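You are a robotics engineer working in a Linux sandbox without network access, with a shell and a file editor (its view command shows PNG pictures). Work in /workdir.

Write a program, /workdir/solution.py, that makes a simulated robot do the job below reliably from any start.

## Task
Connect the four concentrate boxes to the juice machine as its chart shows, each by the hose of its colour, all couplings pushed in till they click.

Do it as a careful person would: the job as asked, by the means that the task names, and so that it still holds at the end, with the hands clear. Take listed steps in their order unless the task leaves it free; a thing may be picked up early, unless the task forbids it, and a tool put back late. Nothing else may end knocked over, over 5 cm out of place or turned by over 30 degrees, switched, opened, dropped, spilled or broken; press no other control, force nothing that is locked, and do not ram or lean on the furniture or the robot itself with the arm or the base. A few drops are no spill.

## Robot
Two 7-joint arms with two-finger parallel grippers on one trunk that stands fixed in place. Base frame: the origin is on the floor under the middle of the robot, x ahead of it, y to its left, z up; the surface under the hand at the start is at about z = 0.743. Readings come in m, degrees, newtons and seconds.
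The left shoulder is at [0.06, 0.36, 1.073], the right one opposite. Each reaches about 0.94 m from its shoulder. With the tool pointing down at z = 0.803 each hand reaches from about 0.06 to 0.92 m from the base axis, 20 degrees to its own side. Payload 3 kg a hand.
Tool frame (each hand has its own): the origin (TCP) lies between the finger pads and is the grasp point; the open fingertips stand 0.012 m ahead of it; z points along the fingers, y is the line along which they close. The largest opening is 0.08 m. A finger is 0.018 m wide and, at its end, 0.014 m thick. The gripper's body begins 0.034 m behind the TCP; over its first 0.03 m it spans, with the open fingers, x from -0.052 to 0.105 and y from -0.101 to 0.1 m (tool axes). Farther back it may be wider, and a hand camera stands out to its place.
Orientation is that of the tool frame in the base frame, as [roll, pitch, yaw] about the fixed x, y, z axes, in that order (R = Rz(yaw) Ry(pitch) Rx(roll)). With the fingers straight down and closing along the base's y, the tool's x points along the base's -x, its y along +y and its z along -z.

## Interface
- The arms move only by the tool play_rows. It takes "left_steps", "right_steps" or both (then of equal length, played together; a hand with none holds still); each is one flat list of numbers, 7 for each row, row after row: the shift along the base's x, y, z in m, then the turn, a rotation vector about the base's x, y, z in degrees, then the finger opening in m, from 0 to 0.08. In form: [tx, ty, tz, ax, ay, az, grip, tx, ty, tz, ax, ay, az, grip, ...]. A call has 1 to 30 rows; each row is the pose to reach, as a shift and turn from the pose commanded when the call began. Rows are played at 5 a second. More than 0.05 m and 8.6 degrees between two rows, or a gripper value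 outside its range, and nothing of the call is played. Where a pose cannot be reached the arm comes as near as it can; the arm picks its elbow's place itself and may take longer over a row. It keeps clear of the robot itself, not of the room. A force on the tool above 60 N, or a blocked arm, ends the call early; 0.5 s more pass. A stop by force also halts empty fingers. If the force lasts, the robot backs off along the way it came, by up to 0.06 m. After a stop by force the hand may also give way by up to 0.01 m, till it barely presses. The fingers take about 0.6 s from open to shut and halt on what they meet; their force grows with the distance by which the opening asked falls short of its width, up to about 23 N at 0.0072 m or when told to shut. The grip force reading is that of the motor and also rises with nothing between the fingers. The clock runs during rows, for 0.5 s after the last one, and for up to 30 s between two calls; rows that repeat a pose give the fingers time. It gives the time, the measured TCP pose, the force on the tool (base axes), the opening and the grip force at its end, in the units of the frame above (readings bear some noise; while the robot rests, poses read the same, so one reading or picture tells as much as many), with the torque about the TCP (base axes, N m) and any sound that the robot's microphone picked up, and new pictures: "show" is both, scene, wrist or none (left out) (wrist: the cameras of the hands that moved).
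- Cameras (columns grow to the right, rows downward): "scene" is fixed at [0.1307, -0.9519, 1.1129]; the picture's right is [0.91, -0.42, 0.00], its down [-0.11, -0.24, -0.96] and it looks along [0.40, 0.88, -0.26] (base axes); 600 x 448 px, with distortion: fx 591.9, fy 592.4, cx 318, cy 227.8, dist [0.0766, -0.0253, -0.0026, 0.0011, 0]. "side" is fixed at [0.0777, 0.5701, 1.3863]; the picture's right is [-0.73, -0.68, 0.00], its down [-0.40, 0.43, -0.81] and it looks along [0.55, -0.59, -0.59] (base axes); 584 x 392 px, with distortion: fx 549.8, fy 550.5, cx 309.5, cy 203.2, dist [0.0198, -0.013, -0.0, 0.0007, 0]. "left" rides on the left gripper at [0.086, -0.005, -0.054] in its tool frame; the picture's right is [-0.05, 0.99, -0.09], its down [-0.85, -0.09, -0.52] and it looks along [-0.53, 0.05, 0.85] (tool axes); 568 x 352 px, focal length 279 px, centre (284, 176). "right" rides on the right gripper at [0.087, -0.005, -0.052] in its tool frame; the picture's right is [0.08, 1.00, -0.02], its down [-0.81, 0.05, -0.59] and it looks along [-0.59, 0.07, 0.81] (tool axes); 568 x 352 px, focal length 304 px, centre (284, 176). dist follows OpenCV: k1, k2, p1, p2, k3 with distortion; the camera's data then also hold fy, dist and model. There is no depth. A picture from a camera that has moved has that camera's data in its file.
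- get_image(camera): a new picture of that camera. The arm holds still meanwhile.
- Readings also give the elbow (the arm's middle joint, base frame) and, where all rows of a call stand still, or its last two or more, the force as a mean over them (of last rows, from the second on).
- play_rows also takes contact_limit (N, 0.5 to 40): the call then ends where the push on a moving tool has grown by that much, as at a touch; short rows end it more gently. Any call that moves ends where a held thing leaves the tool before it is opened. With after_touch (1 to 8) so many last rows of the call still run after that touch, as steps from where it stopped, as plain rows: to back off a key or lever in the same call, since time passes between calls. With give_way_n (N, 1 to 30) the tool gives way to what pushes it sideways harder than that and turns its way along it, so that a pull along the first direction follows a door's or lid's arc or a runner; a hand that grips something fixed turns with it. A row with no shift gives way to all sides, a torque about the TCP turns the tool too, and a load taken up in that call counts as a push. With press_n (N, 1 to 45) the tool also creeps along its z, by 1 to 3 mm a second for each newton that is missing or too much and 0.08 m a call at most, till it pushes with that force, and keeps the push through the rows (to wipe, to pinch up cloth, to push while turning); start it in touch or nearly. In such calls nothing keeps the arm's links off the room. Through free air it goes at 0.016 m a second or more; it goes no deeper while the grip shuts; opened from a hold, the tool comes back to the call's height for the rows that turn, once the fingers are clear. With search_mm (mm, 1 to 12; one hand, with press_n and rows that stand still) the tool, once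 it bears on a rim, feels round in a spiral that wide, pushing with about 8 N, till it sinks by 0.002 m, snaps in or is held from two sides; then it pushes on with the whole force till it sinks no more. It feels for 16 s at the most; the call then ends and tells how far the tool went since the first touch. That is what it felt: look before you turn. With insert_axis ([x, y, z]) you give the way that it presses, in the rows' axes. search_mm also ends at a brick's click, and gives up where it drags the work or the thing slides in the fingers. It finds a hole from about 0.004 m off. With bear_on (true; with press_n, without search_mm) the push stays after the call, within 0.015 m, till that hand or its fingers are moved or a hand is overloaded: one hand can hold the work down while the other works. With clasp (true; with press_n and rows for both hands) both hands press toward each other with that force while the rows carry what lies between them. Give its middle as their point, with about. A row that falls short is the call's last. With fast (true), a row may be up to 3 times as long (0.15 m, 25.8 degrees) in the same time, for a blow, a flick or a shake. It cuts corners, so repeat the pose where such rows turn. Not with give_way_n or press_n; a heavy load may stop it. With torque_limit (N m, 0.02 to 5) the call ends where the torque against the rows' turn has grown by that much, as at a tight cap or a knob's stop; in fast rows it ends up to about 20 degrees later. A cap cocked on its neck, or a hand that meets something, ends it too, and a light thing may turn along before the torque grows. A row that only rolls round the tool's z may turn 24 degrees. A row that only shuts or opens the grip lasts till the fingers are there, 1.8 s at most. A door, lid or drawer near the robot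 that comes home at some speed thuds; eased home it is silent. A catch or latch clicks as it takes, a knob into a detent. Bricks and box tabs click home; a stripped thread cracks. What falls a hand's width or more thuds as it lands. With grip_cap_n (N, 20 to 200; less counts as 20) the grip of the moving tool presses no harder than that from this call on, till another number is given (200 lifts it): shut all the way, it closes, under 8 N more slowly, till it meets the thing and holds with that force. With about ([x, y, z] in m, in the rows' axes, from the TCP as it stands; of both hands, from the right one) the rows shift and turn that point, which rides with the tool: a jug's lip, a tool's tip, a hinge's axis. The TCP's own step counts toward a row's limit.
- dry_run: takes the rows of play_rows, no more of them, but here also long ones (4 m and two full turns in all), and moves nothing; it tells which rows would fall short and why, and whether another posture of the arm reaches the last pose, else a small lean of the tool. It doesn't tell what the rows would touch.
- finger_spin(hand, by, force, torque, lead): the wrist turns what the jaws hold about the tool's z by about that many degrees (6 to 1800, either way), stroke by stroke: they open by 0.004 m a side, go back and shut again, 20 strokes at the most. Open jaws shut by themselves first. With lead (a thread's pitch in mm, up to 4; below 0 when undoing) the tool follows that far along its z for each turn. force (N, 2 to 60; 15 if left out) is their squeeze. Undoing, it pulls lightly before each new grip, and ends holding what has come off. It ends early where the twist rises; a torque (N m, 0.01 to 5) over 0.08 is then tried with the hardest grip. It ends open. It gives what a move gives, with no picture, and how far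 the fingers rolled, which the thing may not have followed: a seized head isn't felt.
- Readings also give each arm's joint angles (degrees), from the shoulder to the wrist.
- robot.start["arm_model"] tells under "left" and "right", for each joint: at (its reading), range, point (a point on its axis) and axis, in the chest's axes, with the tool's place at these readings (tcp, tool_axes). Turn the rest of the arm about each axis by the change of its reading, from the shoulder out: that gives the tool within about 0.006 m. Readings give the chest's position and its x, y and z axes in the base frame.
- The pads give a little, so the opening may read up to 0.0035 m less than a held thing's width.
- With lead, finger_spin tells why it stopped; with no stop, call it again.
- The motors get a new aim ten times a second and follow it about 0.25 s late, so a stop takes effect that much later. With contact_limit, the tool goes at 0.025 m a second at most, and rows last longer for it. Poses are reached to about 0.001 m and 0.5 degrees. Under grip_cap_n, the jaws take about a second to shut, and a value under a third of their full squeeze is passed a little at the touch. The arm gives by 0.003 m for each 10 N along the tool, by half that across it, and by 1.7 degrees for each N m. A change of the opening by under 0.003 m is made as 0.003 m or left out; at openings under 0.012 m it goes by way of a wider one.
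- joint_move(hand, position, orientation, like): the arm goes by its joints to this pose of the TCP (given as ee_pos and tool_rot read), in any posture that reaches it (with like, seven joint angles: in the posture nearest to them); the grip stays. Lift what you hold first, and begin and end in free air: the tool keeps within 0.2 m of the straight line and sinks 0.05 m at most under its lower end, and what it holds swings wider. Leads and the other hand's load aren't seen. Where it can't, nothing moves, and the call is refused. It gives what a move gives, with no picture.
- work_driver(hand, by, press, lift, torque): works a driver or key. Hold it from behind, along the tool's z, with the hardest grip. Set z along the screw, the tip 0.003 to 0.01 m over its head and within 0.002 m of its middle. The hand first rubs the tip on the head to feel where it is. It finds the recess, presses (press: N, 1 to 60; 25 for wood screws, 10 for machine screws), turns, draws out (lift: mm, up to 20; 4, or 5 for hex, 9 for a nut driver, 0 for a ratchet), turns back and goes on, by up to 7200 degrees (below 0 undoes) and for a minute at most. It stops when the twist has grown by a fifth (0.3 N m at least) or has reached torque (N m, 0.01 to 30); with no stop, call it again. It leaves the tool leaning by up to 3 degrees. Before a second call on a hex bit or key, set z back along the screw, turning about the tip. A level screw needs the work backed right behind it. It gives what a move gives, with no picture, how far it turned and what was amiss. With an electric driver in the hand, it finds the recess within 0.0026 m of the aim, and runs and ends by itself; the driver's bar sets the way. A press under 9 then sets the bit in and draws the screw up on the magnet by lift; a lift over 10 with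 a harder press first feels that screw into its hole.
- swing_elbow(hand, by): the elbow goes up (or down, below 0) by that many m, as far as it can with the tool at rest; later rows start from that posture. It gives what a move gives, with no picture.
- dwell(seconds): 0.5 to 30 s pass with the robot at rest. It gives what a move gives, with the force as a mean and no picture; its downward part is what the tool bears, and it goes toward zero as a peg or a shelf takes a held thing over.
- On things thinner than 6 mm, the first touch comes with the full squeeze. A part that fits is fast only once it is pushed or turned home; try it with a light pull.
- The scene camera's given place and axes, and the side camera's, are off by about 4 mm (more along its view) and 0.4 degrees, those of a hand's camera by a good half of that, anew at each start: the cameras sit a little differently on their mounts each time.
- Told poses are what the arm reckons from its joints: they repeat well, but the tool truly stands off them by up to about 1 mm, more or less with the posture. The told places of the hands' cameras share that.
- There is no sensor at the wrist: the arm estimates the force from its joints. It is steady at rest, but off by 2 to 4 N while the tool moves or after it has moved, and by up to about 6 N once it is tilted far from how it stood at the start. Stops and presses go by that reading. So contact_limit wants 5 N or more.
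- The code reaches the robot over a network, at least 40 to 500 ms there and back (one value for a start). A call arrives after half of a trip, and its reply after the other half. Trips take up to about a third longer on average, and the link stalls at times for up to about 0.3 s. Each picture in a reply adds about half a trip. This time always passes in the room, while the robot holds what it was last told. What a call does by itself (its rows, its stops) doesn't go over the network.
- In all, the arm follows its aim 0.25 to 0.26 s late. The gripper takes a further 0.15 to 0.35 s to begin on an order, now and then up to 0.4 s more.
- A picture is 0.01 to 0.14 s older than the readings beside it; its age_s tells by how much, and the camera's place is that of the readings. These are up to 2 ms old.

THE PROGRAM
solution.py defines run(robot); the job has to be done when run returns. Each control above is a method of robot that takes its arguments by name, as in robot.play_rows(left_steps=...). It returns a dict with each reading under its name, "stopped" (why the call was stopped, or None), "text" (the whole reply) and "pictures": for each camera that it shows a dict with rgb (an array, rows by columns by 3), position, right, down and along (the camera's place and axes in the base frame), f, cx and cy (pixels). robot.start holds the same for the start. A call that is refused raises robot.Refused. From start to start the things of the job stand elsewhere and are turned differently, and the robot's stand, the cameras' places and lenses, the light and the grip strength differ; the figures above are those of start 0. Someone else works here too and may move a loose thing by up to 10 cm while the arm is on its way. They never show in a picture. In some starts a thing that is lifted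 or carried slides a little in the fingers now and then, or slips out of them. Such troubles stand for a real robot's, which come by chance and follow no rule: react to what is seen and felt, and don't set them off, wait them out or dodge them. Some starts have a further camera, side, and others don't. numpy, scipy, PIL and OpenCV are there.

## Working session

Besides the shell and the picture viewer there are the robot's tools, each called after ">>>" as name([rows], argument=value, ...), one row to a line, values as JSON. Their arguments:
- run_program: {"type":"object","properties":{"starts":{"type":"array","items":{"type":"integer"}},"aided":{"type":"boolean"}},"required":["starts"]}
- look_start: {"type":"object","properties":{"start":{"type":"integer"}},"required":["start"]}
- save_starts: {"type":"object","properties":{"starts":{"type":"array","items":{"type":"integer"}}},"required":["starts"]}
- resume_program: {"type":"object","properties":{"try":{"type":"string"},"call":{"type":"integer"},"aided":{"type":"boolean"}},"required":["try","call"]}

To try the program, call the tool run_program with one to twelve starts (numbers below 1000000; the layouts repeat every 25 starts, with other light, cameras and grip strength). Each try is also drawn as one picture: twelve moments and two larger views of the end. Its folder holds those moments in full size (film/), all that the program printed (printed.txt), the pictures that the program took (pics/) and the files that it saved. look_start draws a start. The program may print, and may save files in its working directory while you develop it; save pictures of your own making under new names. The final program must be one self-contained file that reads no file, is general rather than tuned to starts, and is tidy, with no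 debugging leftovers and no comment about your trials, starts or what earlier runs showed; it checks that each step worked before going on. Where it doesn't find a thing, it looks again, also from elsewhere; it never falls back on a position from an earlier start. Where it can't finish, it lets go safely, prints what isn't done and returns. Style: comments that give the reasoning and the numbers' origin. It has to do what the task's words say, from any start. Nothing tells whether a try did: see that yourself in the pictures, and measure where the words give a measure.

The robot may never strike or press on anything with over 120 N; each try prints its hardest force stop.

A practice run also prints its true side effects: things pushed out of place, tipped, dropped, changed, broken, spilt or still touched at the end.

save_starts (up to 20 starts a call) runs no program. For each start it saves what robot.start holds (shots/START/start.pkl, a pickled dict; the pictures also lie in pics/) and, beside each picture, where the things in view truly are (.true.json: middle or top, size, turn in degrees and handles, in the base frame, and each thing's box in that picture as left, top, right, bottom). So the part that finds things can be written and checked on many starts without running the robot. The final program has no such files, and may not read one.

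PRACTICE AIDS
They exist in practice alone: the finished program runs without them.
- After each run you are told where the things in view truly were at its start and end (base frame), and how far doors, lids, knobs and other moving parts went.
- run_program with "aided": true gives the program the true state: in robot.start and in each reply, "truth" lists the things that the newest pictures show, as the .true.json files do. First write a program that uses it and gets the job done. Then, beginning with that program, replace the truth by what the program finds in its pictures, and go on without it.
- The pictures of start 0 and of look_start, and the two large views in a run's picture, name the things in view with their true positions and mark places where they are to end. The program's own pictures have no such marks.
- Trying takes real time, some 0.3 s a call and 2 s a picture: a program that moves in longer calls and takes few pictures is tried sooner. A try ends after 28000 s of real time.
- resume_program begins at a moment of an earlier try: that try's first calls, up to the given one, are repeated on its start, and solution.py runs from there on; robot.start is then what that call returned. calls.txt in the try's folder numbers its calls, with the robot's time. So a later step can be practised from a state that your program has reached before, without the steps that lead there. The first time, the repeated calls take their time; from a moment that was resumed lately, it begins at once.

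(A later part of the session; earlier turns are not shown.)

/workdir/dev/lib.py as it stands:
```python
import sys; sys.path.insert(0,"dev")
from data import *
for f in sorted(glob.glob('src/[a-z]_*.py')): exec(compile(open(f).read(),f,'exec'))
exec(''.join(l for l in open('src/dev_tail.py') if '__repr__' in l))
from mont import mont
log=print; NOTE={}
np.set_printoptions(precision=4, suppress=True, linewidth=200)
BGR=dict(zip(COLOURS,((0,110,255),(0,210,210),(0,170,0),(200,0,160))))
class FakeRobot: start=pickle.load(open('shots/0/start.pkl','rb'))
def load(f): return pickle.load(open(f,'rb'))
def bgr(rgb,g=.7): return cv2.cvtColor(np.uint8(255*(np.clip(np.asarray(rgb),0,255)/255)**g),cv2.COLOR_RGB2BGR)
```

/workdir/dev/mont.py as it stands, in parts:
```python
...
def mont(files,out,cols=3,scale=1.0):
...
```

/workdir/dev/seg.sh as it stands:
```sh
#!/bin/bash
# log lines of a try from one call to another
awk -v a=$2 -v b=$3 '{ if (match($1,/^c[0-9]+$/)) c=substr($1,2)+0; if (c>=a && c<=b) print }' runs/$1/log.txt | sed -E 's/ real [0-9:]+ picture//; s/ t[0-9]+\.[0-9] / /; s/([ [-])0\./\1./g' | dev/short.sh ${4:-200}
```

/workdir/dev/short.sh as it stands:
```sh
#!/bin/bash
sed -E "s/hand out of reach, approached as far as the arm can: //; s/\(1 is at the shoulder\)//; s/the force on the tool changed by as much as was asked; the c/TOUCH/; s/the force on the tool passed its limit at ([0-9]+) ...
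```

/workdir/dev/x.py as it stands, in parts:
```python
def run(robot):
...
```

```bash
cd /workdir && dev/seg.sh 081_start2106 17 36 && cat src/g_job.py
```

```text
 c17 l [-.1912 -.1038 .0157] -81 30 -0 F [.2,-.5,3.7] g .0182 J 30 -5 1 -47 
 c18 l [-.0918 .0293 .0921] -0 7 0 F [.3,-.5,-1.2] g .0182 J -6 0 32 32 {cl11} 
 c19 l [-.0594 .0298 .0711] 0 30 -0 F [-2.0,-1.2,-.8] g .0182 J -25 -10 4 49 {cl11} 
 c20 l [-.0575 .0283 .0568] -0 30 0 F [.5,1.2,.0] g .0182 J -24 -10 3 48 {cl11} 
 c21 l [-.0393 .0288 .0567] -0 30 0 F [-2.0,-2.4,1.0] g .0182 J -23 -10 4 47 {cl7} TOUCH 
 c22 l [-.038 .0338 .0562] -0 30 0 F [-9.5,-.5,-2.7] g .0173 J -23 -9 4 46 {pr18,se6} ['went: [.0014,.0056,-.0009]']
 depth [ .005 .0048 -.0003] False slack .0000
 c23 l [-.0378 .0341 .0558] -2 30 0 F [-10.0,-1.4,-3.5] g .0173 J -22 -10 3 45 
 depth [ .0052 .0051 -.0007] False slack .0002
 c24 l [-.0376 .032 .0618] -1 31 -0 F [-8.7,1.8,-.2] g .0173 J -22 -10 3 45 {pr18,se6} ['went: [.0001,-.002,.0059]']
 depth [.0054 .003 .0053] False slack .0000
 c25 l [-.0367 .0318 .0571] -1 30 0 F [-8.8,-1.9,-.4] g .0173 J -22 -10 4 45 
 depth [.0063 .0028 .0006] False slack .0002
 c26 p006_left
 c27 l [-.0366 .0327 .0581] -1 30 0 F [-1.4,-1.1,-.3] g .0173 J -22 -10 4 46 
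 c28 l [-.058 .0321 .058 ] -1 30 0 F [1.4,.0,.7] g .0173 J -24 -10 2 47 
plug orange/machine NONE
 c29 l [-.1729 -.017 .101 ] -85 -0 -0 F [-.4,-1.6,.5] g .0173 J 15 -13 39 -38 {cl11} 
 c30 l [-.1702 -.0479 .04 ] -85 30 0 F [.7,-1.5,.0] g .0173 J 36 -1 6 -60 {cl11} 
 c31 l [-.1701 -.0479 .0177] -85 30 0 F [.5,.1,1.3] g .0173 J 35 -2 4 -60 {cl7} 
 c32 l [-.1701 -.0478 .0177] -85 30 -0 F [-.1,-1.0,.9] g .0342 J 35 -2 4 -61 
 c33 l [-.1722 -.0174 .1296] -85 -0 0 F [.4,-.4,-.5] g .0342 J 14 -10 42 -40 {cl11} 
 c34 l [-.1733 -.0181 .1304] -98 -0 0 F [.1,-.3,-.9] g .0794 J 16 -12 42 -52 {cl11} 
 c35 l [-.1731 -.0181 .1307] -85 -0 0 F [.9,1.7,-.3] g .0794 J 14 -10 42 -40 {cl11} 
 c36 l [-.1735 -.0181 .3095] -85 -0 0 F [-.7,-1.4,-1.8] g .0794 J 17 -4 63 -44 {cl7} 
# ------------------------------------------------------------------------------------- the job

FIRMEST_PUSH = 42  # N, the most that a push fit takes


def feel_table(bench):
    """Take the table's height by a light touch: grips need it to a millimetre, the cameras give three."""
    arms = bench.arms
    spots = grid(steps(-0.24, -0.12, 0.02), steps(-0.45, 0.45, 0.03), fingertip_drop(0)).reshape(-1, 3)
    headings = np.zeros(len(spots))
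    cost = (tightness(bench, "left", spots, headings, 0) + np.abs(spots[:, 1] - 0.2)
            + clutter(bench, None, spots, headings, 0.03, 0.03))
    for spot in spots[np.argsort(cost)[:9:3]]:
        arms.opening["left"] = 0
        pose = Pose(spot, 0)
        touched = (bench.descend("left", pose.shifted(0.012 * UP))
                   and not arms.move("left", pose.shifted(-0.012 * UP), step=0.0015, contact_limit=6))
        error = arms.pose("left").at[2] - spot[2]
        bench.withdraw("left")
        log('table', touched, error, arms.frame.origin[2] + error)  #dev
        if touched and abs(error) < 0.006:  # any more, and it was a hose
            arms.frame = Frame(arms.frame.origin + error * UP, arms.frame.heading)
            NOTE['machine'] = (arms.frame.origin, arms.frame.heading)  #dev
            return


def touch_down(arms, hand, pose):
    """The last of the way down, with a lighter touch; gives the distance that is left."""
    for _ in range(2):  # the wrist's meeting a limit also feels like a touch
        if arms.move(hand, pose, step=0.003, contact_limit=7):
            break
    return np.linalg.norm(arms.pose(hand).at - pose.at)


def holds_hexagon(arms, hand):
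    """By its flats or its edges; the pads give by about 1 mm."""
    return HEX_WIDTH - 0.003 < arms.gap(hand) < HEX_WIDTH / np.cos(np.pi / 6)


def holds_any(arms, hand):
    return 0.002 < arms.gap(hand) < 0.034  # up to a hexagon held askew


def deepen(bench, end, hand):
    """A hexagon that is held high, over a hose, may pivot between the pads. Now that it is centred, the
    fingers need little room: it is put down on the nearest bare spot and gripped again, lower."""
    arms = bench.arms
    held, aside = arms.pose(hand), steps(-0.06, 0.06, 0.004)
    at, heading = Frame(held.at, held.heading).world(grid(0, aside, 0)), np.full(len(aside), held.heading)
    cost = np.minimum(tightness(bench, hand, at, heading, PLUG_TILT), 9) + np.abs(aside) / 0.06
    cost += clutter(bench, end.colour, at, heading, 0.018, 0.03) + overhang(at, 0.04) / 0.01
    cost += 2 * meets_coupling(bench, end, at, heading, PLUG_TILT, OPENING)
    pose = Pose(at[cost.argmin()], held.heading, PLUG_TILT)
    log('deepen %.3f cost %.2f' % (aside[cost.argmin()], cost.min()))  #dev
    arms.feel(hand, held.shifted(0.012 * UP), pose.shifted(0.012 * UP))
    touch_down(arms, hand, pose.shifted(0.001 * UP))
    arms.grip(hand, HEX_WIDTH + 0.006)
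    touch_down(arms, hand, pose.at_height(PLUG_HEIGHT))
    arms.grip(hand, 0)


def take(bench, end, grip):
    """Grip as planned. False if the fingers didn't get there or hold the wrong thing."""
    arms, hand = bench.arms, grip.hand
    arms.opening[hand] = grip.opening
    if not bench.descend(hand, grip.pose.shifted(0.025 * UP)):
        return False
    if touch_down(arms, hand, grip.pose) > (0.009 if grip.lift else 0.004):
        return False
    arms.grip(hand, 0)
    if grip.set_down:
        return not grip.opening or holds_any(arms, hand)
    if end in bench.half_in:
        return holds_hexagon(arms, hand)
    # A hose that wedges under the closing fingers lifts them, too.
    if holds_hexagon(arms, hand) and arms.pose(hand).at[2] > PLUG_HEIGHT + 0.002:
        deepen(bench, end, hand)
    high = arms.pose(hand).at[2] - PLUG_HEIGHT
    by_flats = arms.gap(hand) < HEX_WIDTH - 0.0004
    return holds_hexagon(arms, hand) and high < (OVER_HOSE + 0.0015 if by_flats else 0.003)


def set_down(arms, hand, poses, lift, give=0):
    """Put what is held down at the first of some poses that it gets to, or else where it is."""
    for pose in poses:
        height = pose.at[2] + lift
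        risen = arms.pose(hand).upright(height).shifted(give)
        if holds_any(arms, hand) and arms.feel(hand, risen, pose.upright(height)):
            break
    else:
        pose = arms.pose(hand).at_height(pose.at[2] + HOSE_WIDTH)
    if holds_any(arms, hand) and arms.feel(hand, pose.shifted(0.025 * UP)):
        touch_down(arms, hand, pose.shifted(0.002 * UP))


def rake(arms, grip):
    """Draw the fingertips along, then back off the hose; further, if a plugged one has come taut."""
    back = 0.02 if arms.move(grip.hand, grip.set_down, step=0.02, contact_limit=7) else 0.05
    here = arms.pose(grip.hand)
    behind = here.shifted(np.clip(grip.pose.at - here.at, -back, back))
    arms.feel(grip.hand, behind, behind.shifted(0.03 * UP))


def carry(arms, hand, hole, aim):
    """Bring a held coupling before a hole, over the plugged ones; the hand turns only where its
    corners, 0.14 m out, miss the machine and the boxes. False if it is held up or lost on the way."""
    held = arms.pose(hand)
    lifted, before = held.upright(0.1), plug_pose(hole, -0.03).upright(0.1)
    out = lifted.in_front_of(-0.09)
    back = max(0, out.at[0] + 0.15) * ramp(abs(wrap(out.heading)), 15, 45)
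    clear = out.shifted([-back, np.clip(before.at[1] - out.at[1], -back, back), 0])
    if not arms.feel(hand, held.shifted(0.025 * UP), lifted, out, clear, before, plug_pose(hole, -0.016, 0, 0.015)):
        return False
    arms.settle_wrist(hand)
    return holds_hexagon(arms, hand) and arms.feel(hand, plug_pose(hole, -0.015, *aim))


def swing(aside):
    """By how many degrees a box turns about its back when its coupling goes so far to the left."""
    return -np.degrees(aside / (BOX_DEPTH + HEX_LENGTH))


class Insertion:
    """One try at getting a coupling that has just been gripped into its hole."""

    def __init__(self, bench, end, hand):
        self.arms, self.hand, self.hole = bench.arms, hand, bench.hole(end)
        self.inward, self.clicks = direction(self.hole.heading), self.arms.heard["snap"]
        box = bench.boxes[end.colour]
        self.may_slide = end.goal == "box"
        self.slack = max(hind_corner(box.origin, box.heading)[1], 0) * self.may_slide
        # By this much the hand holds the coupling higher than usual.
        self.raised = max(self.arms.pose(hand).at[2] - PLUG_HEIGHT, 0) * (end not in bench.half_in)
        self.aim = np.add(next(bench.aims[end]), (0, self.raised))
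        self.entry = None  # the offset at which the hole was found

    def has_clicked(self):
        return self.arms.heard["snap"] > self.clicks

    def is_pending(self):
        """Whether the coupling is still in the fingers, and not yet home."""
        return not self.has_clicked() and HOSE_WIDTH < self.arms.gap(self.hand) < OPENING

    def offset(self, pose=None):
        """How deep in the hole, how far to its left and how far over it the hand puts the nipple."""
        at = (pose or self.arms.pose(self.hand)).at
        return self.hole.local(at) - self.hole.local(plug_pose(self.hole, 0).at)

    def depth(self):
        return self.offset()[0]

    def loaded(self, force):
        """The pose to ask for so that the hand pushes inward with a force, and hardly at all aside."""
        felt = self.arms.force(self.hand)
        along = felt @ self.inward
        return self.arms.pose(self.hand).shifted(
            GIVE * (force + along) * self.inward + SIDE_GIVE * (felt - along * self.inward))

    def advance(self, by, **options):
        return self.arms.move(self.hand, self.arms.pose(self.hand).shifted(by * self.inward), step=0.003, **options)

    def press(self, force, sway):
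        """Press on for a moment, swaying the coupling about its nipple by some degrees so that it
        doesn't bind. The force is set by the arm's give, so the hand can't run on when the coupling
        yields; it ends at 12 N, which the last 3 mm of the way take off. False after a force stop."""
        path, line = [], self.entry[1]
        for phase in np.linspace(0, 2 * np.pi, 14 if sway else 8)[1:]:
            push = 12 + (force - 12) * min(1, 1.5 * np.sin(phase / 2))
            x, y, z = self.offset(self.loaded(push))
            # Giving way any further would tilt the coupling or let its box swing about a rear corner.
            pose = plug_pose(self.hole, x, np.clip(y, line - 0.002, line + 0.002),
                             np.clip(z, self.raised / 2 - 0.003, self.raised + 0.001))
            pose.heading += swing(y) + sway * np.sin(2 * phase)
            # The wrist gives by a degree or two. Swaying forward as well, the lug would strike the box.
            pose.tilt += push / 40 + 1.4 * sway * np.sin(phase) ** 2
            path.append(pose)
        nipple = 0.033 * self.inward - (PLUG_GRIP[2] + self.raised) * UP
        through = self.arms.move(self.hand, *path, about=list(nipple @ self.arms.frame.axes))
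        log('  depth', self.offset(), self.has_clicked(), 'slack %.4f' % self.raised)  #dev
        return through

    def press_on(self, forces, deepest):
        """Press with rising forces, and with the last of them again for as long as that gains 0.4 mm.
        A force stop means that the gripper has met the box, a rising hand that the box has begun to tilt."""
        for force in forces + forces[-1:] * 2:
            before = self.depth()
            if not (self.is_pending() and before < self.slack + deepest and self.press(force, 2.5)):
                return
            if self.offset()[2] > self.raised + 0.003 or force == forces[-1] and self.depth() < before + 0.0004:
                return

    def find_hole(self):
        """Feel for the hole. True if the nipple seems to be in it."""
        arms, hand, slack = self.arms, self.hand, self.slack
        for _ in range(2):  # a touch well short of the face is the drag of the hose
            arms.move(hand, plug_pose(self.hole, slack + 0.02, *self.aim), step=0.003, contact_limit=7)
            if self.depth() > -0.008:
                break
        touch, self.entry, sank = self.depth(), self.offset(), False
        # Sinking by 4 mm settles it at the machine; a box may only have slid against the rail.
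        surely_in = slack + 0.011 if self.may_slide else min(max(touch, 0) + 0.004, 0.011)
        for force, sway in ((25, 0), (29, 2.5)):
            if self.is_pending() and self.depth() < surely_in:
                arms.move(hand, hold=11, press_n=18, search_mm=6, insert_axis=list(self.inward @ arms.frame.axes))
                log('  depth', self.offset(), self.has_clicked(), 'slack %.4f' % slack)  #dev
                self.entry, sank = self.offset(), sank or "sank" in str(arms.last["stopped"])
            if self.is_pending() and self.depth() < slack + 2 * NIPPLE_LENGTH:
                self.press(force, sway)
        # The face may be 7 mm from where it was seen, so any less depth proves nothing. A search that
        # went further into the machine than the nipple is long has folded the coupling in the fingers.
        folded = not self.may_slide and self.entry[0] > NIPPLE_LENGTH + 0.007
        return not folded and (sank or self.depth() > min(touch + 0.005, 0.009))

    def loosen(self):
        self.arms.move(self.hand, self.loaded(0))
        self.arms.grip(self.hand, HEX_WIDTH + 0.008)

    def push_from_behind(self):
        """Take the ferrule and push on the hexagon's shoulder, where the fingers can't slip and the
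        gripper is well off the box. Then take the hexagon again."""
        arms, hand = self.arms, self.hand
        arms.picture(hand); log('NOTE regrip')  #dev
        self.loosen()
        self.raised = 0.0
        arms.feel(hand, plug_pose(self.hole, self.entry[0] - 0.026, self.offset()[1]))
        arms.grip(hand, HEX_WIDTH - 0.006)
        at_shoulder = not self.advance(0.025, contact_limit=7)
        arms.grip(hand, 0)
        arms.picture(hand)  #dev
        if not (at_shoulder and HOSE_WIDTH < arms.gap(hand) < HEX_WIDTH - 0.006):  # a push would kink the hose
            return
        self.press_on([33, 38, FIRMEST_PUSH, FIRMEST_PUSH + 5], NIPPLE_LENGTH)
        if holds_any(arms, hand):
            self.loosen()
            self.advance(0.013, contact_limit=7)
            arms.grip(hand, 0)

    def push_in(self):
        """True once the coupling has clicked; otherwise it is drawn out again."""
        if self.find_hole():
            self.press_on([33, 36, 39], 1.5 * NIPPLE_LENGTH)
            if self.is_pending():
                self.push_from_behind()
        if not self.has_clicked():
            self.arms.picture(self.hand)  #dev
            self.arms.move(self.hand, self.loaded(0))
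            self.advance(-0.015 - self.depth())
        return self.has_clicked()

    def stays_in(self):
        """Try the coupling with a light pull."""
        pops = self.arms.heard["pop"]
        self.arms.move(self.hand, self.loaded(-5))
        return self.arms.heard["pop"] == pops


def put_aside(bench, end, grip):
    """Put down an end that didn't go in, along the table and a little outward: that draws its hose
    straight, where the way back could shove it over the edge."""
    y, side = bench.arms.pose(grip.hand).at[1], bench.side(end)
    span = abs(y - bench.hole(end.other).origin[1]) * (end.other in bench.plugged)
    at = np.array([-0.17, y + side * np.clip(0.4 - span, 0, 0.08), PLUG_HEIGHT])
    poses = [Pose(at, 85 * side, PLUG_TILT), Pose(at, 60 * side, PLUG_TILT), grip.pose.at_height(PLUG_HEIGHT)]
    set_down(bench.arms, grip.hand, poses, 0.085)


def plug(bench, end, grip):
    """Plug a held end in and let go, or else put it down: a search in vain leaves it askew in the fingers."""
    arms, hand, hole = bench.arms, grip.hand, bench.hole(end)
    insertion = Insertion(bench, end, hand)
    if insertion.raised > .002: log('NOTE raised%d' % (1000 * insertion.raised))  #dev
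    bench.clicked.discard(end)
    if not ((end in bench.half_in or carry(arms, hand, hole, insertion.aim)) and insertion.push_in()):
        log('plug', end, 'NONE')  #dev
        put_aside(bench, end, grip)
        return False
    log('plug', end, 'CLICK')  #dev
    x, y, _ = insertion.offset()
    if end.goal == "box":
        bench.place_box(end.colour, Frame(hole.world([min(x - NIPPLE_LENGTH, insertion.slack), y, 0]), hole.heading))
    else:
        bench.port_error += 0.7 * y  # the nipple's play makes a single reading a little unsure
    if insertion.stays_in():
        bench.clicked.add(end)
    else: log('NOTE popped')  #dev
    arms.grip(hand, OPENING)
    # Where the fingers have slid forward, the gripper touches the face: it backs off before it rises.
    arms.feel(hand, arms.pose(hand).shifted(0.03 * UP - 0.04 * direction(hole.heading)))
    return end in bench.clicked


def best_grip(bench, end):
    return (not bench.is_waiting(end) and plug_grip(bench, end)) or freeing_grip(bench, end)


def leading_end(bench, colour):
    """The end to begin a loose hose with. Plugging the machine's end would shove the hose, unless the
    other end first draws it out toward the box; that also fetches it up from over the table's edge.
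    Even a drawn hose shifts by about 2 cm, so its end is first brought twice that far from the edge."""
    end = End(colour, "box")
    hose = bench.hose(end)
    slack = np.linalg.norm(hose[0] - bench.hole(end.other).origin) < DRAWN_OUT - 0.06 * (1 + bench.toil[end])
    hanging = end.other not in bench.loose and overhang(hose[-1])
    may_fall = end in bench.loose and (hanging or overhang(hose[0], 0.04))
    return end if bench.is_waiting(end) and (slack or may_fall) else end.other


def lies_across(bench, end):
    """Whether the loose tail of a plugged hose rests on another hose, on the half by which that is
    still to be lifted. The tail would slide off it, over the table's edge or into a knot."""
    tail = bench.hose(end)[:, :2]
    resting = tail[tail[:, 0] < -0.17]  # nearer the port, it still arches through the air
    heads = [bench.hose(other)[3:26, :2] for other in bench.loose
             if other.goal == "machine" and bench.side(other) == bench.side(end)]
    return any((np.linalg.norm(resting[:, None] - head, axis=2) < 0.008).any() for head in heads)


def next_move(bench):
    """The end to work on next and the grip for it. All hoses go to the machine first: then they can't
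    fall, and it is bolted down, whereas a plugged box suffers every tug on its hose. The hindmost comes
    first, to which the others would bar the way; once a hand has room behind all, one near the edge does.
    The boxes follow side by side, first the outer one, whose hose then runs straight and out of the way.
    Only a tail that lies across another hose goes to its box at once."""
    def rank(end):
        setbacks = bench.toil[end] // 9
        if end.goal == "box" and end.other in bench.plugged:
            urgent = end in bench.loose and lies_across(bench, end)
            setbacks += (not urgent) + (not is_ready(bench, end.colour))
            return setbacks, end not in bench.half_in, -2 * urgent - bench.side(end), -abs(bench.hole(end).origin[1])
        setbacks += end not in bench.half_in and end != leading_end(bench, end.colour)
        places = np.array([bench.hose(either)[0] for either in {end, end.other} - bench.plugged])
        behind = places[:, 0].max()
        return setbacks, end not in bench.half_in, -max(behind, -0.11), -overhang(places, 0.035).max(), -behind

    def is_open(end):
        return (end not in bench.plugged and bench.toil[end] < 36 and bench.has_room(end, 0.004)
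                and {end, end.other} & {*bench.loose, *bench.hidden, *bench.half_in, *bench.plugged})

    for end in sorted(filter(is_open, ENDS), key=rank):
        grip = best_grip(bench, end)
        if grip:
            return end, grip
    return None, None


def work_on(bench, end, grip, boxes_fresh):
    """Take one end a step further, planned anew after a closer look. False if that went wrong."""
    if not bench.look_closer(grip.hand, end, grip.pose):
        bench.tried[end].append(grip)
        return False
    grip = best_grip(bench, end) or grip
    if end.goal == "box" and end in bench.loose and not grip.set_down:
        if not (bench.look_at_socket(grip.hand, end) or boxes_fresh):
            return False
    log('GRIP', grip)  #dev
    worked = take(bench, end, grip)
    if not worked:
        log('take failed')  #dev
        bench.tried[end] += [grip] * 3
    elif grip.set_down:
        bench.tried[end].append(grip)
        if grip.lift:
            bench.arms.feel(grip.hand, *grip.hoist)
            set_down(bench.arms, grip.hand, [grip.set_down, grip.pose.shifted(grip.give)], grip.lift, grip.give)
        else:
            rake(bench.arms, grip)
    else:
        worked = plug(bench, end, grip)
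    bench.arms.grip(grip.hand, grip.opening)
    bench.shake_off(grip.hand)
    bench.withdraw(grip.hand)
    return worked


def connect_all(bench):
    pushes, shifts = [], itertools.cycle(VIEW_SHIFTS)
    shift, boxes_in_doubt, idle = next(shifts), True, 0
    for turn in range(60):
        if boxes_in_doubt:
            back_boxes(bench, pushes)
        bench.locate_couplings(shift)
        done = len(bench.plugged) == len(ENDS)
        # A hose may have dragged its box off; the coupling is then missed where it was.
        if (done or bench.plugged != bench.clicked) and not boxes_in_doubt:
            boxes_in_doubt = True
            continue
        if done:
            return
        if turn == 0:
            feel_table(bench)
        end, grip = next_move(bench)
        log('NEXT', end, grip)  #dev
        if end:
            worked = work_on(bench, end, grip, boxes_fresh=boxes_in_doubt)
            bench.toil[end] += 1 if worked else 3
            boxes_in_doubt, idle = not worked, 0
        elif idle < 2 * len(VIEW_SHIFTS):
            shift, boxes_in_doubt, idle = next(shifts), True, idle + 1
        else:
            raise Unfinished("no further coupling can be found and reached")
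    raise Unfinished("too many tries came to nothing")


def run(robot):
    bench = Bench(Arms(robot))
    try:
        bench.locate_machine()
        connect_all(bench)
    except (Unfinished, robot.Refused) as reason:
        print(f"Stopped: {reason}.")
        for hand in HANDS:
            bench.arms.grip(hand, max(bench.arms.opening[hand], OPENING))
    for end in ENDS:
        if end not in bench.plugged:
            print(f"Not done: the {end.colour} hose isn't connected to the {end.goal}.")
```

```bash
cd /workdir && ls; ls tries 2>/dev/null | tail -3; cat dev/pv.py | head -30; dev/seg.sh 081_start2106 1 18; python dev/pv.py 081_start2106 2 1.4 4 5 6
```

```text
dev
pics
runs
shots
solution.py
src
src_013
src_016
src_019
src_025
src_026
src_037
src_046
src_052
src_062
src_064
src_068
src_069
src_072
src_073
src_074
src_078
start0
view
# python dev/pv.py RUNDIR cols scale n1 n2 ... : montage of the program's pictures, turned upright
from lib import *
ims=[]
for n in sys.argv[4:]:
    d=sys.argv[1]
    if ':' in n: d,n=n.split(':'); d=sys.argv[1].split('_')[0]+'_start'+d
    f=glob.glob('runs/%s/p%03d_*.pkl'%(d,int(n)))[0]; im=np.ascontiguousarray(bgr(load(f)['pic']['rgb'],.85)[::-1,::-1])
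    cv2.putText(im,f[5:-4],(3,14),0,.5,(0,255,255),1); ims.append(im)
mont(ims,'view/a.png',int(sys.argv[2]),float(sys.argv[3]))
 c1 l [-.2627 .2743 .4741] -0 17 0 F [1.4,-1.8,-.1] g .0797 J 5 0 63 11 
 c1 r [-.2623 -.2649 .4735] -0 17 0 F [-.7,.4,1.0] g .08 J 3 -2 64 14 
 c2 p001_left
 c3 p002_right
boxes .93 h81 .081 .419 1 | .93 h132 .081 .300 -2 | .96 h327 .079 -.253 -2 | .90 h100 .082 -.435 0
 c4 l [-.2812 .2759 .4371] -0 -7 -0 F [1.7,-1.6,-1.1] g .0797 J 4 3 85 9 
 c4 r [-.2811 -.2648 .4374] 0 -7 0 F [.7,.1,2.6] g .08 J 1 1 85 11 
 c5 p003_left
 c6 p004_right
 filled .00 .02 .00 .03 .00 .00 .00 .00
couplings green ['0.94 -.244 -.374 -90','0.92 -.300 .170 120','0.53 -.246 -.134 90']
couplings orange ['0.92 -.198 .458 90','0.88 -.134 -.100 -75','0.53 -.158 .016 -60']
couplings purple ['0.95 -.142 -.406 -90','0.91 -.154 .156 90','0.52 -.162 .110 90']
couplings yellow ['0.93 -.216 .280 90','0.86 -.198 -.262 -60','0.51 -.242 .000 75']
NEXT orange/machine left (-.137 -.088 .0205 h-75 t30)
 c7 l [-.1448 -.0603 .2499] -75 -0 0 F [-.3,.1,-.4] g .0797 J 18 -9 60 -30 
 c7 r [-.3256 -.5475 .4558] -0 0 0 F [.3,.4,.6] g .08 J -21 -11 82 -17 
 c8 p005_left
closer orange/machine ['0.90 -.134 -.107 -81']
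GRIP left (-.136 -.095 .0205 h-81 t30)
 c9 l [-.1405 -.0649 .2508] -81 -0 -0 F [1.0,-.1,.3] g .0346 J 19 -9 61 -35 
 c9 r [-.326 -.5466 .4546] 0 -0 -0 F [1.5,.9,1.2] g .08 J -21 -12 82 -17 
 c10 l [-.1358 -.0954 .045 ] -81 30 0 F [-.5,.3,1.0] g .0346 J 33 -5 9 -50 {cl11} 
 c11 l [-.1359 -.0948 .0205] -81 30 -0 F [.2,-.4,-.6] g .0346 J 31 -6 8 -50 {cl7} 
 c12 l [-.1359 -.0948 .0204] -81 30 -0 F [.6,-.7,.1] g .0173 J 31 -6 8 -50 
deepen -.056 cost 1.18
 c13 l [-.1912 -.1038 .0327] -81 30 0 F [.9,.7,-.1] g .0173 J 31 -5 1 -46 {cl11} 
 c14 l [-.1915 -.1043 .0215] -81 30 0 F [-.6,-.4,-1.1] g .0173 J 30 -5 1 -47 {cl7} 
 c15 l [-.191 -.1044 .0213] -81 30 -0 F [-2.1,-.4,-.6] g .0243 J 31 -5 1 -46 
 c16 l [-.1913 -.1041 .0161] -81 30 0 F [.7,-.4,3.4] g .0243 J 30 -5 0 -47 {cl7} 
 c17 l [-.1912 -.1038 .0157] -81 30 -0 F [.2,-.5,3.7] g .0182 J 30 -5 1 -47 
 c18 l [-.0918 .0293 .0921] -0 7 0 F [.3,-.5,-1.2] g .0182 J -6 0 32 32 {cl11} 
```

View /workdir/view/a.png

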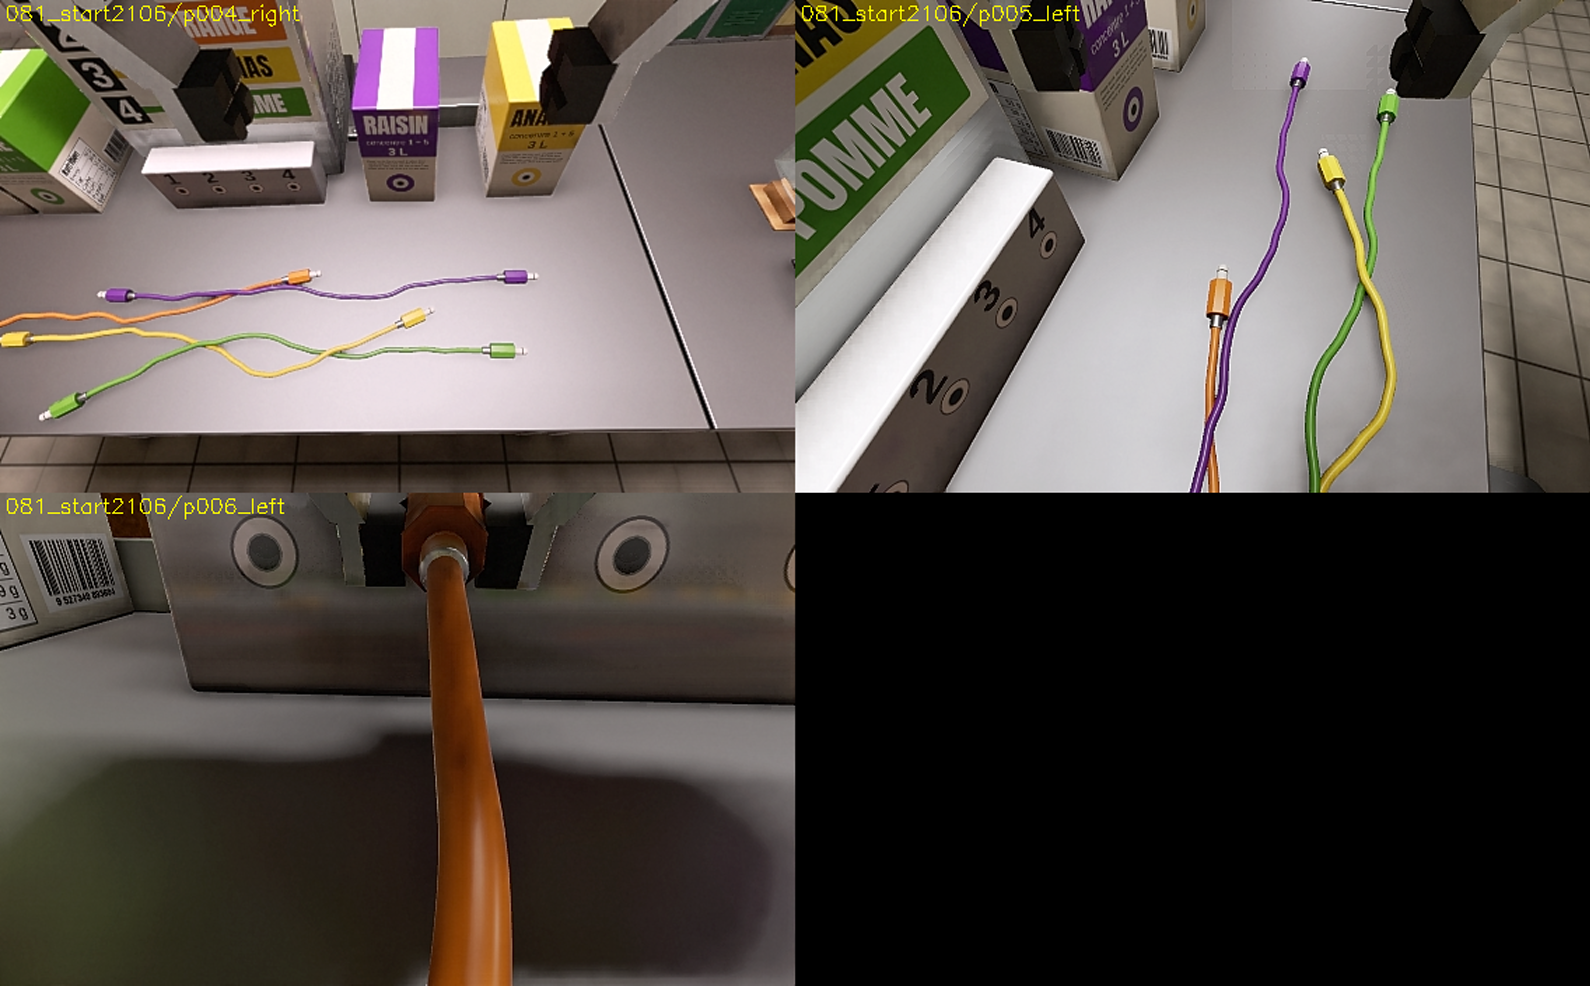

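```bash
cd /workdir && grep -E "depth|^plug|GRIP|deepen" runs/081_start2106/printed.txt | cut -c1-150; echo; grep -E "depth|^plug|GRIP|deepen|^table" runs/078_start2106/printed.txt | cut -c1-150 | head -70; cat dev/x.py | head -50; grep -n "aims" src/*.py
```

```text
def run(robot):
    b = resumed(robot, [0.726, -0.003, 0.7446], 0.0); a = b.arms
    note = pickle.load(open('/workdir/runs/078_start2106/p018_left.pkl', 'rb'))['note']
    b.casts, b.offsets = note['casts'], note['offsets']
    b.ports = {'orange': np.int64(1), 'yellow': np.int64(2), 'green': np.int64(3), 'purple': np.int64(0)}; NOTE.update(note)
    global next_move, feel_table, back_boxes
    old, n = next_move, [0]
    def next_move(bench):
        n[0] += 1
        r = old(bench)
        if n[0] > 4:
            log('NEXT', *r); raise Unfinished('enough')
        return r
    b.clicked = {End(*e) for e in []}
    feel_table = lambda bench: None
    back_boxes = lambda bench, tried: bench.locate_boxes()
    try:
        connect_all(b)
    except Unfinished as e:
        print(e)
src/e_bench.py:42:        self.aims = {end: itertools.cycle(AIMS) for end in ENDS}
src/g_job.py:134:        self.aim = np.add(next(bench.aims[end]), (0, self.raised))
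```

```bash
cd /workdir && ls runs/081_start2106 | head -30; cat dev/seg.sh; for d in 081 078; do f=$(ls runs/${d}_start2106/log* | head -1); grep -E "depth|^plug|GRIP|deepen|^table" $f | cut -c1-120 | head -60; echo; done
```

```text
calls.txt
film
film.png
log.txt
p001_left.pkl
p002_right.pkl
p003_left.pkl
p004_right.pkl
p005_left.pkl
p006_left.pkl
p007_left.pkl
p008_right.pkl
p009_left.pkl
p010_right.pkl
p011_left.pkl
p012_left.pkl
p013_right.pkl
p014_right.pkl
p015_right.pkl
p016_left.pkl
p017_right.pkl
p018_left.pkl
p019_left.pkl
p020_right.pkl
pics
printed.txt
solution.py
#!/bin/bash
# log lines of a try from one call to another
awk -v a=$2 -v b=$3 '{ if (match($1,/^c[0-9]+$/)) c=substr($1,2)+0; if (c>=a && c<=b) print }' runs/$1/log.txt | sed -E 's/ real [0-9:]+ picture//; s/ t[0-9]+\.[0-9] / /; s/([ [-])0\./\1./g' | dev/short.sh ${4:-200}
GRIP left (-0.136 -0.095 0.0205 h-81 t30)
deepen -0.056 cost 1.18
  depth [ 0.005   0.0048 -0.0003] False slack 0.0000
  depth [ 0.0052  0.0051 -0.0007] False slack 0.0002
  depth [0.0054 0.003  0.0053] False slack 0.0000
  depth [0.0063 0.0028 0.0006] False slack 0.0002
plug orange/machine NONE
GRIP left (-0.203 0.185 0.0205 h66 t30)
deepen -0.028 cost 0.77
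  depth [ 0.0123 -0.001   0.0003] False slack 0.0000
  depth [ 0.014  -0.0005 -0.0004] False slack 0.0008
  depth [ 0.0179  0.     -0.0005] True slack 0.0008
plug purple/machine CLICK
GRIP right (-0.151 -0.356 0.0155 h-89 t30)
  depth [ 0.0131 -0.0026 -0.0019] False slack 0.0000
  depth [ 0.0142 -0.0041 -0.0019] False slack 0.0000
  depth [ 0.0172 -0.0042 -0.0021] False slack 0.0000
  depth [ 0.0212 -0.0036 -0.0014] False slack 0.0000
  depth [ 0.0235 -0.0026 -0.002 ] True slack 0.0000
plug purple/box CLICK
GRIP left (-0.304 0.177 0.0132 h-71 t5) -> (-0.259 0.397 0.0132 h-112 t5)

table True -0.0018999999999998914 0.7446
GRIP left (-0.039 0.079 0.0159 h0 t25) rake -> (-0.149 0.079 0.0159 h0 t25)
GRIP left (-0.156 0.221 0.0132 h-105 t5) -> (-0.201 0.441 0.0132 h-100 t5)
GRIP left (-0.135 -0.095 0.0205 h-78 t30)
  depth [0.0049 0.0039 0.0021] False slack 0.0000
  depth [0.0051 0.0047 0.0015] False slack 0.0045
  depth [0.0054 0.0064 0.0074] False slack 0.0000
  depth [0.0062 0.0054 0.0057] False slack 0.0045
plug orange/machine NONE
GRIP left (-0.302 0.174 0.0132 h-62 t5) -> (-0.137 0.374 0.0132 h-117 t5)
GRIP left (-0.198 0.221 0.0205 h78 t30)
GRIP left (-0.193 0.219 0.0205 h55 t30)
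  depth [ 0.0108 -0.0003  0.0058] False slack 0.0000
  depth [ 0.0132 -0.0007  0.0043] False slack 0.0055
  depth [ 0.0164 -0.0004  0.0046] True slack 0.0055
plug purple/machine CLICK
GRIP right (-0.128 -0.303 0.0155 h-69 t30)
  depth [ 0.0102 -0.0026 -0.0028] False slack 0.0000
  depth [ 0.0102 -0.0034 -0.0033] False slack 0.0000
  depth [ 0.0142 -0.0046 -0.0006] False slack 0.0000
  depth [ 0.0188 -0.004   0.0004] False slack 0.0000
  depth [ 0.0215 -0.0041  0.0008] True slack 0.0000
plug purple/box CLICK
GRIP right (-0.255 -0.177 0.0205 h72 t30)
  depth [-0.0013 -0.0031  0.0056] False slack 0.0000
  depth [-0.0016 -0.0036  0.004 ] False slack 0.0047
  depth [ 0.0014 -0.004   0.0024] False slack 0.0000
  depth [ 0.0019 -0.0027  0.0023] False slack 0.0047
  depth [ 0.0025 -0.0028  0.0019] False slack 0.0047
  depth [ 0.003  -0.0027  0.0023] False slack 0.0047
  depth [ 0.0056 -0.0027  0.0028] False slack 0.0047
  depth [ 0.0072 -0.0021  0.0031] False slack 0.0047
  depth [ 0.0076 -0.0016  0.0027] False slack 0.0047
plug green/machine NONE
GRIP left (-0.076 0.040 0.0159 h30 t25) rake -> (-0.226 0.040 0.0159 h30 t25)
GRIP left (-0.163 0.131 0.0132 h-92 t5) -> (-0.103 0.151 0.0132 h-78 t5)
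GRIP left (-0.185 0.051 0.0132 h-58 t5) -> (-0.275 -0.009 0.0132 h-73 t5)
GRIP right (-0.173 -0.104 0.0202 h135 t5) -> (-0.098 -0.124 0.0202 h1 t5)
GRIP left (-0.138 -0.148 0.0202 h-110 t5) -> (-0.243 -0.208 0.0202 h18 t5)
GRIP left (-0.303 -0.134 0.0155 h-108 t30)
  depth [ 0.0149 -0.0001 -0.0009] False slack 0.0000
  depth [ 0.0149 -0.     -0.0012] False slack 0.0000
  depth [ 0.0189 -0.0002 -0.0001] False slack 0.0000
  depth [ 0.022  -0.0001 -0.0002] True slack 0.0000
plug orange/machine CLICK
GRIP left (-0.183 0.410 0.0155 h96 t30)
  depth [ 0.0142  0.0022 -0.0002] False slack 0.0000
  depth [0.0184 0.0018 0.0007] True slack 0.0000
plug orange/box CLICK
GRIP left (-0.266 -0.179 0.0132 h150 t5) -> (-0.296 -0.199 0.0132 h-174 t5)
GRIP left (-0.280 -0.182 0.0132 h-36 t5) -> (-0.205 -0.202 0.0132 h177 t5)
GRIP left (-0.149 0.118 0.0205 h77 t30)
plug yellow/machine NONE
GRIP left (-0.035 0.222 0.0565 h15 t30)
```

```bash
cd /workdir && grep -E "^ ?c2[1-5] " runs/081_start2106/log.txt | cut -c1-420; grep -n "PLUG_GRIP\|^HEX_\|^NIPPLE\|^AIMS\|^OVER_HOSE\|^PLUG_" src/*.py; grep -B1 "NOTE regrip" runs/078_*/log.txt | grep " p0" | head
```

```text
src/a_head.py:18:HEX_LENGTH, HEX_WIDTH, NIPPLE_LENGTH = 0.030, 0.018, 0.016
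src/e_bench.py:6:AIMS = ((0, 0.0005), (0, -0.003), (0.004, 0), (-0.004, 0), (0, -0.007), (0, 0.004))
src/f_grip.py:5:PLUG_TILT, PLUG_GRIP = 30, np.array([-0.012, 0, 0.0065])
src/f_grip.py:6:PLUG_HEIGHT = HEX_WIDTH / 2 + PLUG_GRIP[2]
src/f_grip.py:8:OVER_HOSE = 0.005
src/f_grip.py:27:    return Pose(hole.world(PLUG_GRIP + [depth - NIPPLE_LENGTH - HEX_LENGTH / 2, y, z]), hole.heading, PLUG_TILT)
src/f_grip.py:60:    at = place + turned(PLUG_GRIP, heading) + PLUG_GRIP[2] * UP
src/f_grip.py:86:        pose = Pose(coupling.world(PLUG_GRIP + raised * UP), coupling.heading + skew, PLUG_TILT)
src/f_grip.py:87:        place = Frame(pose.at, pose.heading).world([-PLUG_GRIP])
src/g_job.py:177:        nipple = 0.033 * self.inward - (PLUG_GRIP[2] + self.raised) * UP
runs/078_start2106/log.txt-  c247 real 17:34:02 picture p043_right
runs/078_start2107/log.txt-  c220 real 17:28:11 picture p040_left
runs/078_start2108/log.txt-  c198 real 17:27:23 picture p034_left
```

```bash
cd /workdir && grep -E "^ +c2[1-5] " runs/081_start2106/log.txt | cut -c1-420; grep -B3 "orange/machine NONE" runs/078_start2106/log.txt | grep picture | head -2; python - <<'E'
import sys; sys.path.insert(0,'dev')
from lib import *
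ims=[]
fs=['runs/081_start2106/p006_left.pkl','runs/078_start2107/p040_left.pkl','runs/078_start2108/p034_left.pkl']
import subprocess,re
o=subprocess.run('grep -B3 "orange/machine NONE" runs/078_start2106/log.txt | grep picture | head -1',shell=True,capture_output=True,text=True).stdout.split()[-1]
fs.append('runs/078_start2106/%s.pkl'%o)
for f in fs:
    im=np.ascontiguousarray(bgr(load(f)['pic']['rgb'],.7)[::-1,::-1]); im=np.ascontiguousarray(im[:140,200:430])
    ims.append(im)
mont(ims,'view/a.png',2,3)
E
```

```text
  c21 t454.0 l [-0.0393  0.0288  0.0567] -0 30 0 F [-2.0, -2.4, 1.0] g 0.0182 J -23 -10 4 47  {'contact_limit': 7} the force on the tool changed by as much as was asked; the c 
  c22 t471.2 l [-0.038   0.0338  0.0562] -0 30 0 F [-9.5, -0.5, -2.7] g 0.0173 J -23 -9 4 46  {'press_n': 18, 'search_mm': 6}  ['the left tool went since the first touch: [0.0014, 0.0056, -0.0009]']
  c23 t473.3 l [-0.0378  0.0341  0.0558] -2 30 0 F [-10.0, -1.4, -3.5] g 0.0173 J -22 -10 3 45    
  c24 t490.0 l [-0.0376  0.032   0.0618] -1 31 -0 F [-8.7, 1.8, -0.2] g 0.0173 J -22 -10 3 45  {'press_n': 18, 'search_mm': 6}  ['the left tool went since the first touch: [0.0001, -0.002, 0.0059]']
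  c25 t493.3 l [-0.0367  0.0318  0.0571] -1 30 0 F [-8.8, -1.9, -0.4] g 0.0173 J -22 -10 4 45    
  c124 real 17:20:48 picture p022_left
```

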